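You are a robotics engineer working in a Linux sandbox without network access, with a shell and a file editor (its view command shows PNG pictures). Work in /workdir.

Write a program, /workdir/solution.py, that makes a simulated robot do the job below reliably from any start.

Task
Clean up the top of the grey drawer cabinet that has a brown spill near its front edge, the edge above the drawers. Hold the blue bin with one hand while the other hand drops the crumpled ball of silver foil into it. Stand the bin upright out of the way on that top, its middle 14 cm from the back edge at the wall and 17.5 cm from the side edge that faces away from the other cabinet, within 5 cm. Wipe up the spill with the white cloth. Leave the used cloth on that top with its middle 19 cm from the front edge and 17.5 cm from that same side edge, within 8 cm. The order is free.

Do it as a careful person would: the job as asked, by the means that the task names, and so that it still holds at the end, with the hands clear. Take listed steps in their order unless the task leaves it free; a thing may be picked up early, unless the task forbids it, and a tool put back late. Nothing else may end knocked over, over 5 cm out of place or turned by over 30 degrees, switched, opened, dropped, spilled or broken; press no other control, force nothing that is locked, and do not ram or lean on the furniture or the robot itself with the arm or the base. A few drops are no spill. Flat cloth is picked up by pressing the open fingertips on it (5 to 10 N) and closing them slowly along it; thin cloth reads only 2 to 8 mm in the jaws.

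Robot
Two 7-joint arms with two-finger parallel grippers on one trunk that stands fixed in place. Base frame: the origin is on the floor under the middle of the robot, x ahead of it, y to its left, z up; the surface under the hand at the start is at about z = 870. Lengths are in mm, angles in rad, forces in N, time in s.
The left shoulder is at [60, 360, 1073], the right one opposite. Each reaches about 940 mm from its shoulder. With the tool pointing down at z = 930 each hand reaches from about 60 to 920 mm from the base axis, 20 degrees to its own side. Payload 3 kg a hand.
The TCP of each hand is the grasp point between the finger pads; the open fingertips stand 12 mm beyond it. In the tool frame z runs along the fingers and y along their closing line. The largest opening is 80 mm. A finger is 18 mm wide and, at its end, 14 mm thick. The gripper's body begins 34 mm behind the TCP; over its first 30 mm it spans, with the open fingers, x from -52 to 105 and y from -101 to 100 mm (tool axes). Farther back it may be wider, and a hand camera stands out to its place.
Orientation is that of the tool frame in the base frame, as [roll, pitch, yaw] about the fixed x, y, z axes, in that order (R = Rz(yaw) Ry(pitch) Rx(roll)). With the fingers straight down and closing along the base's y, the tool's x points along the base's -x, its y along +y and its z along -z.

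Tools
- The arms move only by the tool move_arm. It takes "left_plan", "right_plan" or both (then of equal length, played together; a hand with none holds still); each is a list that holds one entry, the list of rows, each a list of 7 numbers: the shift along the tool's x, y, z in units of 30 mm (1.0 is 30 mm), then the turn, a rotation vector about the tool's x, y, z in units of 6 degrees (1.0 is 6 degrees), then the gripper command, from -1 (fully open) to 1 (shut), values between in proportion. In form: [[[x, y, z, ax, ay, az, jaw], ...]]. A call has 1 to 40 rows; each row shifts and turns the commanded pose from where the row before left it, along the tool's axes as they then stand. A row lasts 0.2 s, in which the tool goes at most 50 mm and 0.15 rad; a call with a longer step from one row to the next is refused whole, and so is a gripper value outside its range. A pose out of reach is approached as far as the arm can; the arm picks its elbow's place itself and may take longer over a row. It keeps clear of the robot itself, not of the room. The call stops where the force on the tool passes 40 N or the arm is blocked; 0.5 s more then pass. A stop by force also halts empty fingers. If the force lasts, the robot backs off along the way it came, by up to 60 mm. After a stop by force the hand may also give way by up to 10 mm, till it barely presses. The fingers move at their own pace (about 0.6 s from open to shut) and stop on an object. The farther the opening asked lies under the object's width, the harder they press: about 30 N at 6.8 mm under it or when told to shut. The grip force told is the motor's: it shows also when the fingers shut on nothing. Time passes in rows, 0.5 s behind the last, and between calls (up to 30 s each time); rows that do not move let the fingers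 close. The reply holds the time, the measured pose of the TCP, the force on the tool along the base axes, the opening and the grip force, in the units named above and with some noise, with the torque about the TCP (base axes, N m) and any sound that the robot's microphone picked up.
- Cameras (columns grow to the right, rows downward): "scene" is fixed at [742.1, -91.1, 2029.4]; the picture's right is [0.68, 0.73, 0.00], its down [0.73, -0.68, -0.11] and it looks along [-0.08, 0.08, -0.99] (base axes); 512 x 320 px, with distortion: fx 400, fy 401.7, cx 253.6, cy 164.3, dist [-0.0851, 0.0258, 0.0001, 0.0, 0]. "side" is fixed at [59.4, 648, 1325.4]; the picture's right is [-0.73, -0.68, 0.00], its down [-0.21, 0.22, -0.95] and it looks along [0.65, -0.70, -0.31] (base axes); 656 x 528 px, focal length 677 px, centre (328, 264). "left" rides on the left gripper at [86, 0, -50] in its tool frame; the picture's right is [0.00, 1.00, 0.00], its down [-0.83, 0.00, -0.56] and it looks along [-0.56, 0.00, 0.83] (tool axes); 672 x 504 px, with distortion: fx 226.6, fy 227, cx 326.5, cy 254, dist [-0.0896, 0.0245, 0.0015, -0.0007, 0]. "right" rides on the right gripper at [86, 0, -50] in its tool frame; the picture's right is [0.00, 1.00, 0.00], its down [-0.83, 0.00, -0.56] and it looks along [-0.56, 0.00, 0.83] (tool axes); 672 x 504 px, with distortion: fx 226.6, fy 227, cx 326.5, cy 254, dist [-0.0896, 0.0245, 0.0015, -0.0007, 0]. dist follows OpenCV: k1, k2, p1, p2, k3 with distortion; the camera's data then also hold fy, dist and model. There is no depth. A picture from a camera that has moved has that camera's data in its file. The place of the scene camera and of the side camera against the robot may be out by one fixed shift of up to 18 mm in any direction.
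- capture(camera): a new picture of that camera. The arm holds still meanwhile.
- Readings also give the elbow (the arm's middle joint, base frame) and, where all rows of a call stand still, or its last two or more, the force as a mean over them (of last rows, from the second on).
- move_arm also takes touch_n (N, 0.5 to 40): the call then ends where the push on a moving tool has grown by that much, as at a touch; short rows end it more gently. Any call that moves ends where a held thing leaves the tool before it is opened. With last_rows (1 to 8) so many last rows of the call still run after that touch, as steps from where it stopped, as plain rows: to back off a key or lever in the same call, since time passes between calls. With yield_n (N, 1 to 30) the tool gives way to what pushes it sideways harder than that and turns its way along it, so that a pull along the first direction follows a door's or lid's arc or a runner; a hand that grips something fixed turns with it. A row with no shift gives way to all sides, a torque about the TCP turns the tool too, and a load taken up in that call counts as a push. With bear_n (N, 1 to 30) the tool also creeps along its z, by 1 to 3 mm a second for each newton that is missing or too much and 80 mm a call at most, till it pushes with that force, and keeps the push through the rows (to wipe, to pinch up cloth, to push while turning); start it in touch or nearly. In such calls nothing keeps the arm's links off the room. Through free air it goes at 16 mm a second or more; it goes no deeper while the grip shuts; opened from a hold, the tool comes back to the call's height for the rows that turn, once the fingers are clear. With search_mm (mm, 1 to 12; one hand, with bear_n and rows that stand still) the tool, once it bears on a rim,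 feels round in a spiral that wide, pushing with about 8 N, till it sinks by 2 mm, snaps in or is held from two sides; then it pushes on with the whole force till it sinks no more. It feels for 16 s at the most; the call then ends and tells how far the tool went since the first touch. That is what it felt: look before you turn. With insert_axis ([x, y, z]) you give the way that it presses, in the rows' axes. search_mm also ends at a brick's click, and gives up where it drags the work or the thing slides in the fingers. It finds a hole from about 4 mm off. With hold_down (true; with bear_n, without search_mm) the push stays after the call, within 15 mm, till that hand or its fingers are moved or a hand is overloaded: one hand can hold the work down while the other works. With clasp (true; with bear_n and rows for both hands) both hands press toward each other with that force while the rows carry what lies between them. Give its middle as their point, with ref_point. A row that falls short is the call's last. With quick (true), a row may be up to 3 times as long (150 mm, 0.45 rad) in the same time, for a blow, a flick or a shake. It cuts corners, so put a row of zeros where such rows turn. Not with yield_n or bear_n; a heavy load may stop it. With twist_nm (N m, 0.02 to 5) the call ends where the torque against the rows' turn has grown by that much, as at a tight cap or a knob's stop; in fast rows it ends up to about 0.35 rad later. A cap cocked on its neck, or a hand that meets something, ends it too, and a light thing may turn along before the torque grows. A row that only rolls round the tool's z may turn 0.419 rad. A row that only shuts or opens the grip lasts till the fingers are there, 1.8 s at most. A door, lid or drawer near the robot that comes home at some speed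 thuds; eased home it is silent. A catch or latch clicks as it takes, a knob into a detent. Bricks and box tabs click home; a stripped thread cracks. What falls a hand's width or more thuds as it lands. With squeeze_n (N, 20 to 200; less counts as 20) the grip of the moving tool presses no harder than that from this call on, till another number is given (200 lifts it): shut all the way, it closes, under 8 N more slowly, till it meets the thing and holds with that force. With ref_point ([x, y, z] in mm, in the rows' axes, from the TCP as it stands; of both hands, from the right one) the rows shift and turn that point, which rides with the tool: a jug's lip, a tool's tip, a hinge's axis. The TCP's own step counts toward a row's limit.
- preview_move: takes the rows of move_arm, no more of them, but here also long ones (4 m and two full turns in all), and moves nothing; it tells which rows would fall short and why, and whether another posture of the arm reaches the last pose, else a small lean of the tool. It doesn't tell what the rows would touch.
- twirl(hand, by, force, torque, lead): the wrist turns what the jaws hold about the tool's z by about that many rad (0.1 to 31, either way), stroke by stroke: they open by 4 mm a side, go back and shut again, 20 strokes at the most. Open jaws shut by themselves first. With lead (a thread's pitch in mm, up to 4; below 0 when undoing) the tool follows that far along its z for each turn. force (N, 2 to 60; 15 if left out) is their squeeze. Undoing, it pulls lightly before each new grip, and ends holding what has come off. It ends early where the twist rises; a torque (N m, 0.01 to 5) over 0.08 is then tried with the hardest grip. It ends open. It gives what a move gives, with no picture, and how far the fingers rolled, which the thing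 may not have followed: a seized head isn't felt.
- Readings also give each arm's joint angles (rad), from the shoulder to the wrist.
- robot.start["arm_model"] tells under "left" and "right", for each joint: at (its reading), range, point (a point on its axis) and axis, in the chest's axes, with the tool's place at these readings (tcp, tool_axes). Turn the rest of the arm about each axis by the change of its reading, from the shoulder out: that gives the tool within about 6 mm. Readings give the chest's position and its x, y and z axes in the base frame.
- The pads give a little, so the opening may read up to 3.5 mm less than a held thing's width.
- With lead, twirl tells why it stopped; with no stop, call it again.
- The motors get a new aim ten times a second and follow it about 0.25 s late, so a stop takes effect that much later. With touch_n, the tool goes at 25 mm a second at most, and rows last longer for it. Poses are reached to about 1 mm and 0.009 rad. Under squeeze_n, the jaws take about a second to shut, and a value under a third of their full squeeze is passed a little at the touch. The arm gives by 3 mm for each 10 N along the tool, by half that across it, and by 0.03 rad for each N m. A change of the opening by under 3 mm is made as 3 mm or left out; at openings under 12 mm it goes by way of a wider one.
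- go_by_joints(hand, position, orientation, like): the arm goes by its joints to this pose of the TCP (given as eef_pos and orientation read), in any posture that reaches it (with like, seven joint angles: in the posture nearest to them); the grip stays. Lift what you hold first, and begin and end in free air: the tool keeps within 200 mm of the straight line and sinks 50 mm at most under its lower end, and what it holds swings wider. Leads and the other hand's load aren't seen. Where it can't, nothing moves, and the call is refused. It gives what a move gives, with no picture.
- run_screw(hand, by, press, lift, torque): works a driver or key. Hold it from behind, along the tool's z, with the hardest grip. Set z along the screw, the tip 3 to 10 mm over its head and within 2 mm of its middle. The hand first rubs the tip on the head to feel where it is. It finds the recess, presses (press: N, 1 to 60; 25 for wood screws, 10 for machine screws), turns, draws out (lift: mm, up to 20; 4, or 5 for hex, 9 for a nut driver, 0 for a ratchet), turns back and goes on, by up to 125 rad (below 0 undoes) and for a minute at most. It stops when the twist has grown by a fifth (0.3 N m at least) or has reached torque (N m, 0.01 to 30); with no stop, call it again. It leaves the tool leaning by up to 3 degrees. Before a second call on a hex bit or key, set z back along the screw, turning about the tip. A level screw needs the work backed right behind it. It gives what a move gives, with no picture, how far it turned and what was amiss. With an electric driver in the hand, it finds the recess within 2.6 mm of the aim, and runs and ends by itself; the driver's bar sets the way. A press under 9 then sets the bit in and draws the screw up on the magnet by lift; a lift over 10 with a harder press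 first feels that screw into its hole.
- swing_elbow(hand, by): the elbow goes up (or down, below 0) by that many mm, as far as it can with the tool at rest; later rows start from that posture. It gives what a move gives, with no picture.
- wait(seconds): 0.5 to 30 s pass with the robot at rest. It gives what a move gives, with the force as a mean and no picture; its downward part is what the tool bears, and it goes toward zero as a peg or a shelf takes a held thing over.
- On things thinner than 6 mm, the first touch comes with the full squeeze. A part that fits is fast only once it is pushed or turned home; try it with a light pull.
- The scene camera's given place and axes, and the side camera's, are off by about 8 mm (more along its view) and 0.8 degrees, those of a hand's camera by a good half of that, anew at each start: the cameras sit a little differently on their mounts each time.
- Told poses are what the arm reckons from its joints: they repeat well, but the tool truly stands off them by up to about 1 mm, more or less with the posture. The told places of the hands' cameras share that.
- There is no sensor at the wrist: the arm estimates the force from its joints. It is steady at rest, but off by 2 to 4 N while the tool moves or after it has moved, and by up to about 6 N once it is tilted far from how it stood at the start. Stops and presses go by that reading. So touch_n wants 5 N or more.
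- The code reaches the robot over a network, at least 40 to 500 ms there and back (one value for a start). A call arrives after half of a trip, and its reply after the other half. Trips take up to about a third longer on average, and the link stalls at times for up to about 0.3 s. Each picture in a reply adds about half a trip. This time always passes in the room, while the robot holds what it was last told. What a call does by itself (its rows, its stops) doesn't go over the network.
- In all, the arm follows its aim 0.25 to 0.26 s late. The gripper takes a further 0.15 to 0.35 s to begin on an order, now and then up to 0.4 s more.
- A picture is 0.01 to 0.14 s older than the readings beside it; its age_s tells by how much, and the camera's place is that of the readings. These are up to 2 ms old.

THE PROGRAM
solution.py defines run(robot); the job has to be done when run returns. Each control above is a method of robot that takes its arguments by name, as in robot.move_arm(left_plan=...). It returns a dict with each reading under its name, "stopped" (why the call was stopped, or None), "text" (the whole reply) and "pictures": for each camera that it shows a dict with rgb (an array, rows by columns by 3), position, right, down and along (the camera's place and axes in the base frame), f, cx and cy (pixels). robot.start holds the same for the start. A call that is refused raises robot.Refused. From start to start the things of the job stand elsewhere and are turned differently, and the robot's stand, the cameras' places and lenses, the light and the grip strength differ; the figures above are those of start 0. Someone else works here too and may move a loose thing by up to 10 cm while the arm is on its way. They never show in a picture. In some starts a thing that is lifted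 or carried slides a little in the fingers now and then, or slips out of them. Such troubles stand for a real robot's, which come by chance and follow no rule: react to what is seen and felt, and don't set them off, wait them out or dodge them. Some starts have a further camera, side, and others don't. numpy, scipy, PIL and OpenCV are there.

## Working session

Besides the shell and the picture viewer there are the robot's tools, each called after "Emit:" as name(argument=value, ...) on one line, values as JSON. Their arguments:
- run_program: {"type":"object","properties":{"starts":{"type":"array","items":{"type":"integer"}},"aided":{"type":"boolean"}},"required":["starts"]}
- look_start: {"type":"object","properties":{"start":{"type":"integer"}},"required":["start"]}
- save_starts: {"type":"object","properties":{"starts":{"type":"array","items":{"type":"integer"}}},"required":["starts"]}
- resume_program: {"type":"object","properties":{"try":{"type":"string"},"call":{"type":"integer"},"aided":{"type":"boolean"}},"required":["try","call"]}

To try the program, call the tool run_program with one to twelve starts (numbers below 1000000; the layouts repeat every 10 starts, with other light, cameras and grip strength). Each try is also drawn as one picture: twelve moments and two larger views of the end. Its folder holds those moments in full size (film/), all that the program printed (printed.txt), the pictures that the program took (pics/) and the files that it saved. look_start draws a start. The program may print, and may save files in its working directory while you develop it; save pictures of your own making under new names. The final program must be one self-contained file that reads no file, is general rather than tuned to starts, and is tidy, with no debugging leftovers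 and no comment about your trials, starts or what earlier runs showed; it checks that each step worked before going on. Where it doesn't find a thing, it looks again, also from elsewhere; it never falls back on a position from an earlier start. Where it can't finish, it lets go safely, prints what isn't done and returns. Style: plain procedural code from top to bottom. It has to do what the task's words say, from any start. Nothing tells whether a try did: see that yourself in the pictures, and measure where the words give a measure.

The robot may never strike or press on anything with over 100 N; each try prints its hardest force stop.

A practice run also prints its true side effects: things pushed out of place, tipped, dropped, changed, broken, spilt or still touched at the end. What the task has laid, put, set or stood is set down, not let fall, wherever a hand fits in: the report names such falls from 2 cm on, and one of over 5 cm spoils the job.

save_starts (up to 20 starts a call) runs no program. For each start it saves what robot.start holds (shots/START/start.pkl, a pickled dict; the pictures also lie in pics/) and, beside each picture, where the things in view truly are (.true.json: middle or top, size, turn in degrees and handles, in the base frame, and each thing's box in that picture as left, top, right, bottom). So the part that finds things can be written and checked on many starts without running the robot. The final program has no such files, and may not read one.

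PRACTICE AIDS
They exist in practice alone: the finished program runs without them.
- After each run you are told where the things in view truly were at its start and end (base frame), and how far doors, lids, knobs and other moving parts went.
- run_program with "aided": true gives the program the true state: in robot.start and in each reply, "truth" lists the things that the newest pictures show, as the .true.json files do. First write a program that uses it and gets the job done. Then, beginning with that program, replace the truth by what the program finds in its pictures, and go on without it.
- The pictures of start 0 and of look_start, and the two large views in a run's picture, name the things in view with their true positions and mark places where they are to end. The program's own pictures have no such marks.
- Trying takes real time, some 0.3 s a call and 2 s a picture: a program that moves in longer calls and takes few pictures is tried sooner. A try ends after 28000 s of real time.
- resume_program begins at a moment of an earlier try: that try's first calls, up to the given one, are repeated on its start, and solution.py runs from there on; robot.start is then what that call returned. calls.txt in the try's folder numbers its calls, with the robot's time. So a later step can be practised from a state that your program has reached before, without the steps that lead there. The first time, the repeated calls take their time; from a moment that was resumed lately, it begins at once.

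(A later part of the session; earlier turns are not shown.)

```bash
cd /workdir; cmp solution.py runs/016_start2040/solution.py && echo same; python3 - <<'EOF'
import numpy as np,glob,cv2
D={2040:((748,44),(766,-147),(848,-109),(596,29)),3151:((748,-27),(761,-219),(795,-244),(583,-55)),4262:((783,9),(800,-182),(785,-261),(628,-20)),
5373:((748,115),(765,-72),(708,-64),(593,100)),6484:((713,79),(731,-113),(782,-97),(548,41)),7595:((819,44),(828,-152),(822,-201),(669,18)),
8606:((783,80),(806,-111),(708,-139),(631,51)),9717:((819,44),(837,-152),(804,-253),(676,18)),10828:((748,44),(766,-146),(789,-198),(580,11)),
11939:((748,44),(770,-151),(786,-179),(590,6)),12045:((819,44),(835,-152),(802,-245),(676,12)),13158:((748,44),(760,-152),(775,-195),(575,3))}
M=np.array([[1,1],[1,-1]])/2**.5; ims=[]
for s,(T,b,f,c) in D.items():
    T=np.array(T);b=np.array(b); d=f'/workdir/runs/016_start{s}'
    pat=''.join('C' if 'capture' in l else 'm' for l in open(d+'/calls.txt'))
    print('%5d'%s,'bin %2.0f'%np.linalg.norm(b-T-[16,-199]),'cloth %2.0f'%np.linalg.norm(c-T-[-161,-23]),'foil',np.round(M@(f-b)),repr(open(d+'/printed.txt').read()),pat)
    fs=sorted(glob.glob(d+'/pics/*_right.png'))
    im=cv2.imread(fs[-3])[130:340,215:435]; f32=im.astype(np.float32)
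    e=np.clip(128+6*(cv2.GaussianBlur(f32,(0,0),1)-cv2.GaussianBlur(f32,(0,0),12)),0,255).astype(np.uint8)
    im=im.copy(); cv2.putText(im,str(s),(4,16),0,.55,(0,0,255),2); ims+=[im,e]
cv2.imwrite('/workdir/view/a.png',np.vstack([np.hstack(ims[k:k+6]) for k in range(0,24,6)]))
EOF
```

```text
same
 2040 bin  8 cloth 12 foil [85. 31.] '' mmCmmmmmmmmCmmCmCmmmmmCmmmmmmCmCmmmmmCmmmmmmmmmmCCmmCCmCmmmmmmmmmmmmmmCmCmmmmmmmCmCC
 3151 bin  8 cloth  6 foil [ 6. 42.] '' mmCmCmmmmmmCmmmmmmmmCmmCmCmmmmmCmmmmmCmmmmmmmmmmCCmmCCmCmmmmmmmmmmmmmmCmCmmmmmmCmCC
 4262 bin  8 cloth  8 foil [-66.  45.] '' mmCmmmmmmmmCmmCmCmmmmmCmmmmmCmmmmmmmmmmCCmmCCmCmmmmmmmmmmmmmmCmCmmmmmmCmCC
 5373 bin 12 cloth 10 foil [-35. -46.] '' mmCmmmmmmmmCmmCmCmmmmmCmmmmmCmmmmmmmmmmCCmmCCmCmmmmmmmmmmmmmmCmCmmmmmmCmCC
 6484 bin  7 cloth 16 foil [47. 25.] '' mmCmmmmmmmmCmmCmCmmmmmCmmmmmCmmmmmmmmmmCCmmCCmCmmmmmmmmmmmmmmmCmCmmmmmmCmCC
 7595 bin  8 cloth 11 foil [-39.  30.] '' mmCmmmmmmmmCmmCmCmmmmmCmmmmmmCmmmmmCmmmmmmmmmmCCmmCCmCmmmmmmmmmmmmmmCmCmmmmmmCmCC
 8606 bin 11 cloth 11 foil [-89. -49.] '' mmCmmmmmmmmCmmCmCmmmmmCmmmmmCmmmmmmmmmmCCmmCCmCmmmmmmmmmmmmmmCmCmmmmmmCmCC
 9717 bin  4 cloth 18 foil [-95.  48.] '' mmCmmmmmmmmCmmCmCmmmmmCmmmmmCmmmmmmmmmmCCmmCCmCmmmmmmmmmmmmmmCmCmmmmmmmCmCC
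10828 bin  9 cloth 12 foil [-21.  53.] '' mmCmmmmmmCmCmmmmmmmmCmmCmCmmmmmCmmmmmmCmCmmmmmCmmmmmmmmmmCCmmCCmCmmmmmmmmmmmmmmCmCmmmmmmCmCC
11939 bin  7 cloth 15 foil [-8. 31.] '' mmCmmmmmmmmCmmCmCmmmmmCmmmmmCmmmmmmmmmmCCmmCCmCmmmmmmmmmmmmmmmCmCmmmmmmCmCC
12045 bin  3 cloth 20 foil [-89.  42.] '' mmCmmmmmmmmmCmmCmCmmmmmCmmmmmCmmmmmmmmmmCCmmCCmCmmmmmmmmmmmmmmCmCmmmmmmCmCC
13158 bin  5 cloth 22 foil [-20.  41.] '' mmCmmmmmmCmCmmmmmmmmCmmCmCmmmmmCmmmmmCmmmmmmmmmmCCmmCCmCmmmmmmmmmmmmmmCmCmmmmmmCmCC
```

View /workdir/view/a.png

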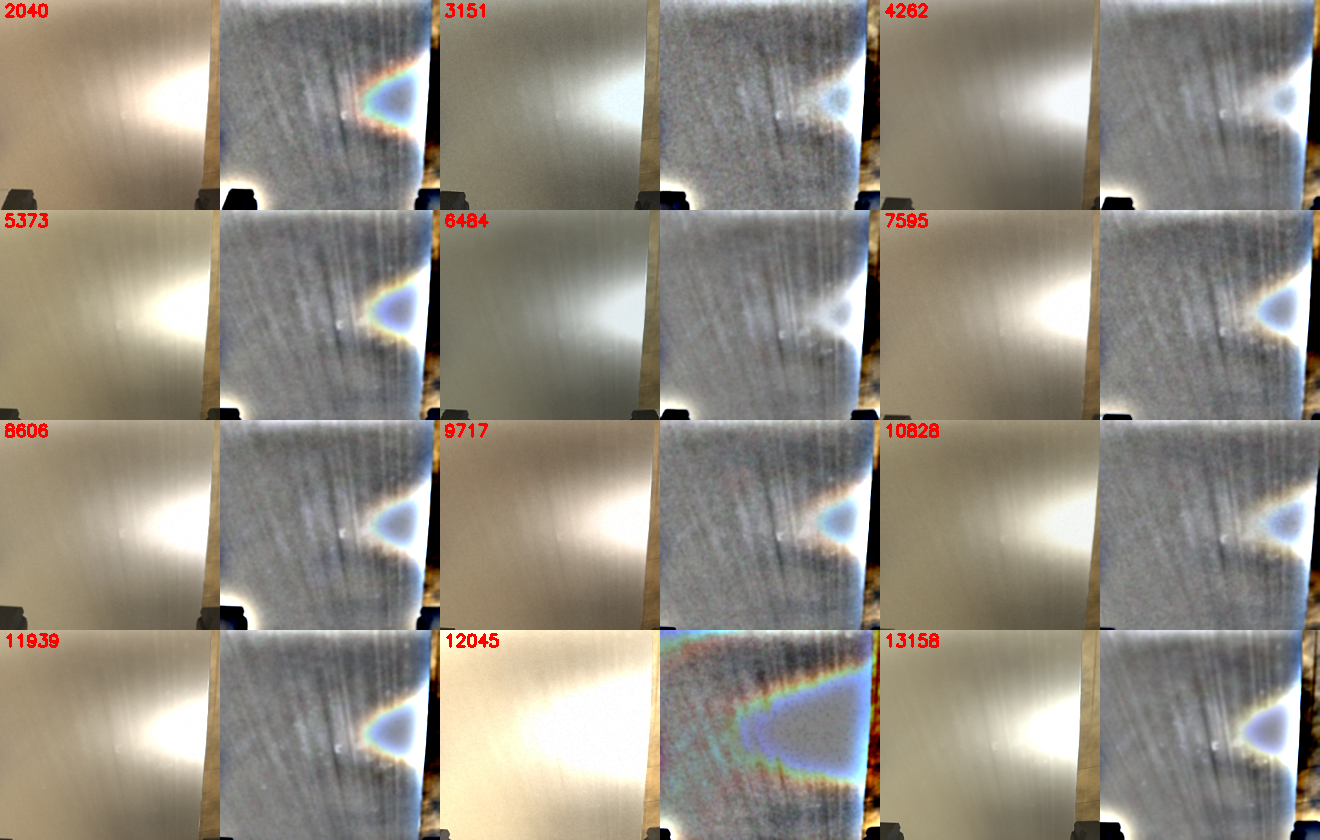

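```bash
cd /workdir; ls runs/016_start12045/ runs/016_start12045/pics runs/016_start12045/film; cat runs/016_start12045/printed.txt; tail -n 30 runs/016_start12045/calls.txt | cut -c1-160; wc -l solution.py; md5sum solution.py
```

```text
runs/016_start12045/:
calls.txt
film
film.png
pics
printed.txt
solution.py

runs/016_start12045/film:
00_0s.png
01_12s.png
02_24s.png
03_42s.png
04_55s.png
05_70s.png
06_83s.png
07_104s.png
08_121s.png
09_148s.png
10_166s.png
11_176s.png

runs/016_start12045/pics:
000_left.json
000_left.png
000_right.json
000_right.png
000_scene.json
000_scene.png
000_side.json
000_side.png
004_right.json
004_right.png
017_right.json
017_right.png
021_left.json
021_left.png
023_left.json
023_left.png
031_right.json
031_right.png
039_left.json
039_left.png
053_right.json
053_right.png
054_right.json
054_right.png
058_left.json
058_left.png
059_left.json
059_left.png
061_left.json
061_left.png
083_right.json
083_right.png
085_right.json
085_right.png
094_left.json
094_left.png
097_left.json
097_left.png
098_right.json
098_right.png
46 83.1 s capture
47 85.7 s move_arm
48 85.9 s capture
49 88.5 s move_arm
50 90.8 s move_arm
51 104.5 s move_arm
52 106.0 s move_arm
53 109.5 s move_arm
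54 112.4 s move_arm
55 121.1 s move_arm
56 123.5 s move_arm
57 126.4 s move_arm
58 129.2 s move_arm
59 137.9 s move_arm
60 142.4 s move_arm
61 148.2 s move_arm
62 151.3 s move_arm
63 151.4 s capture
64 153.4 s move_arm
65 153.6 s capture
66 156.6 s move_arm
67 161.9 s move_arm
68 165.9 s move_arm
69 167.6 s move_arm
70 169.7 s move_arm
71 171.8 s move_arm
72 171.9 s capture
73 175.2 s move_arm
74 175.4 s capture
75 175.7 s capture
931 solution.py
03889e545826ca109cecfee426bae1a3  solution.py
```

View /workdir/runs/016_start12045/film.png

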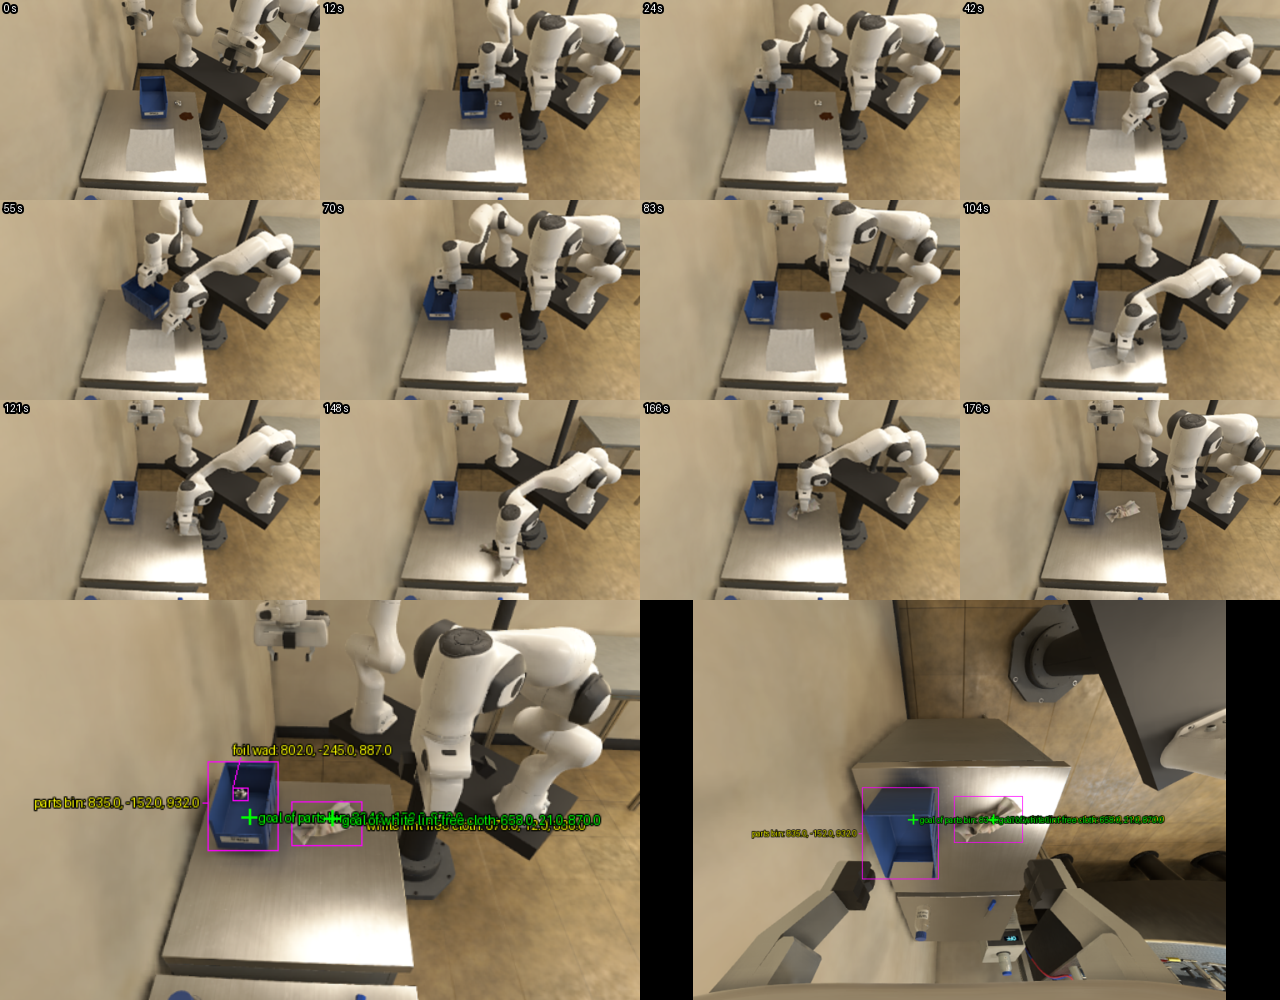

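```bash
cd /workdir; python3 - <<'E'
from PIL import Image, ImageDraw
d='runs/016_start12045/pics/'
names=['053_right','054_right','083_right','085_right']
W=Image.new('RGB',(672*2,504*2))
for i,n in enumerate(names):
    im=Image.open(d+n+'.png').convert('RGB'); ImageDraw.Draw(im).text((5,5),n,fill=(255,255,0))
    W.paste(im,((i%2)*672,(i//2)*504))
W.save('dev/check12045.png')
E
cmp solution.py runs/016_start12045/solution.py && echo same
```

```text
same
```

View /workdir/dev/check12045.png

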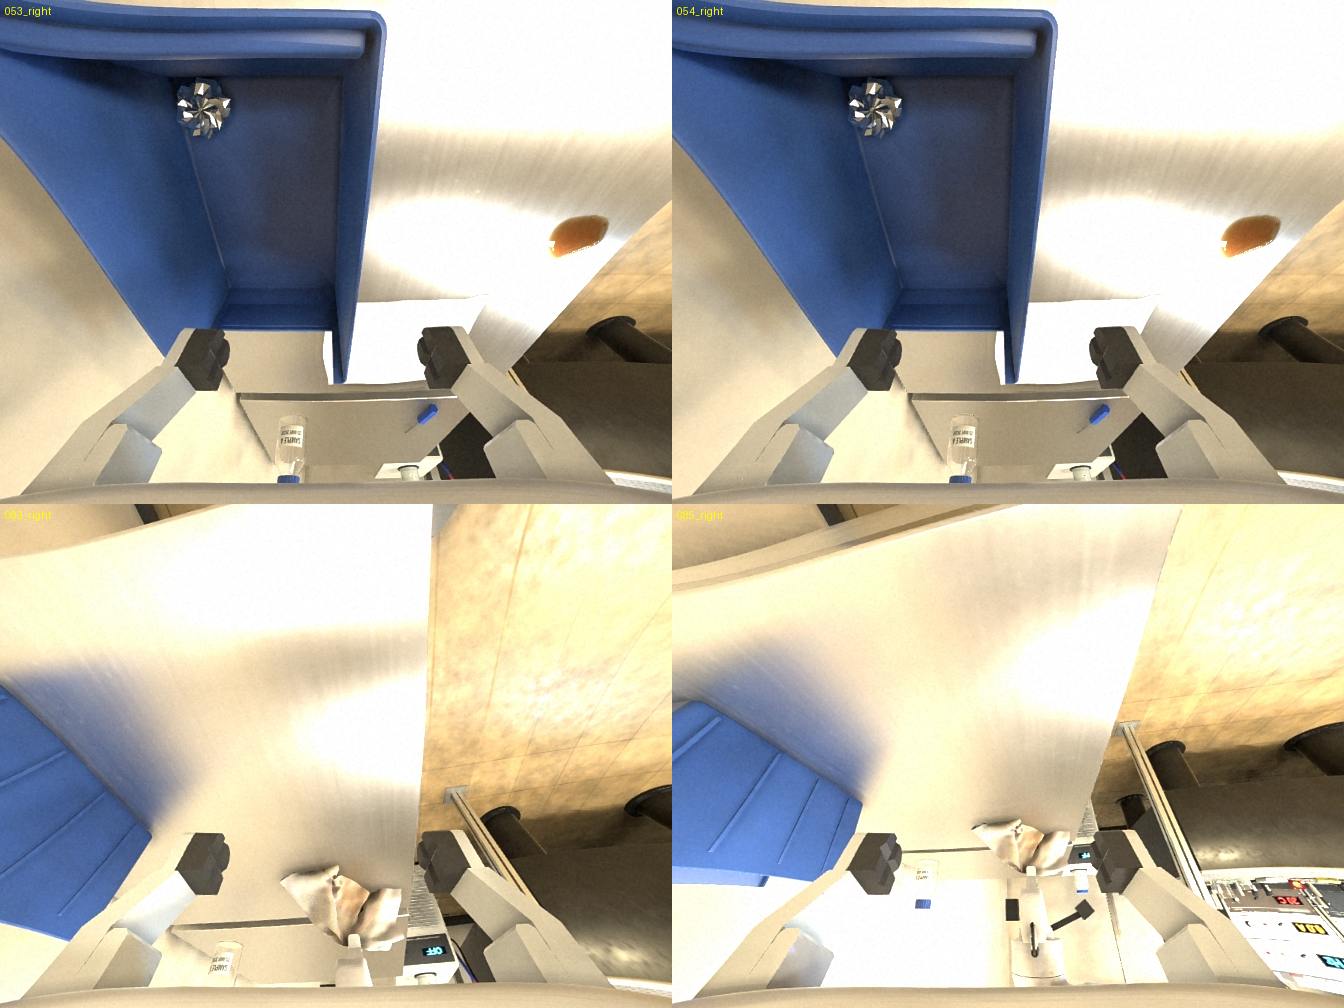

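```bash
cd /workdir; python3 - <<'E'
from PIL import Image, ImageDraw
d='runs/016_start12045/pics/'
names=['059_left','097_left']
W=Image.new('RGB',(672*2,504))
for i,n in enumerate(names):
    im=Image.open(d+n+'.png').convert('RGB'); ImageDraw.Draw(im).text((5,5),n,fill=(255,255,0))
    W.paste(im,(i*672,0))
W.save('dev/check12045b.png')
E
```

```text
(no output)
```

View /workdir/dev/check12045b.png

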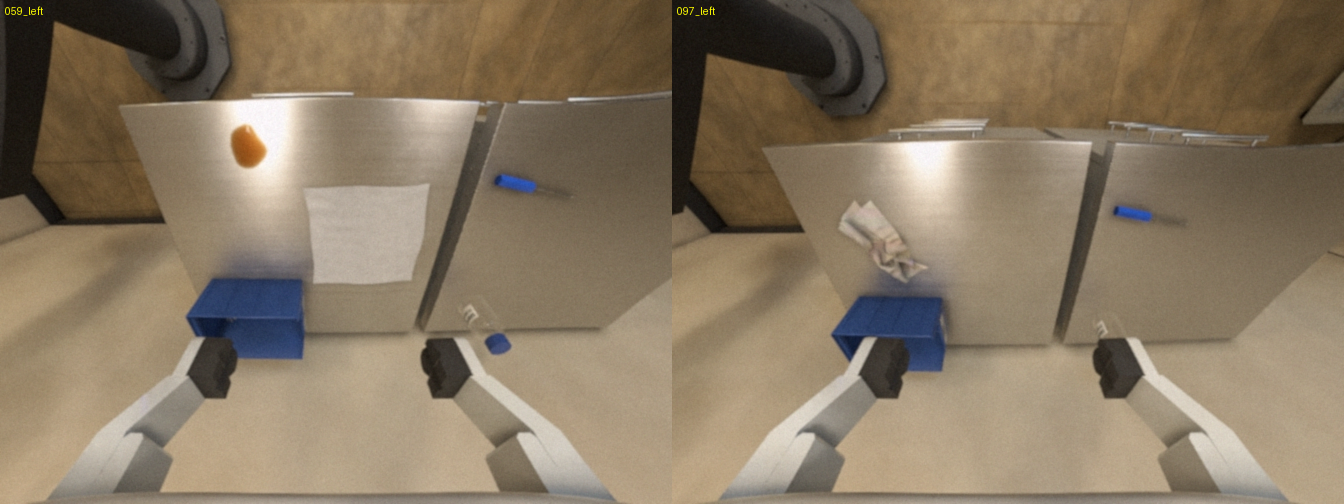

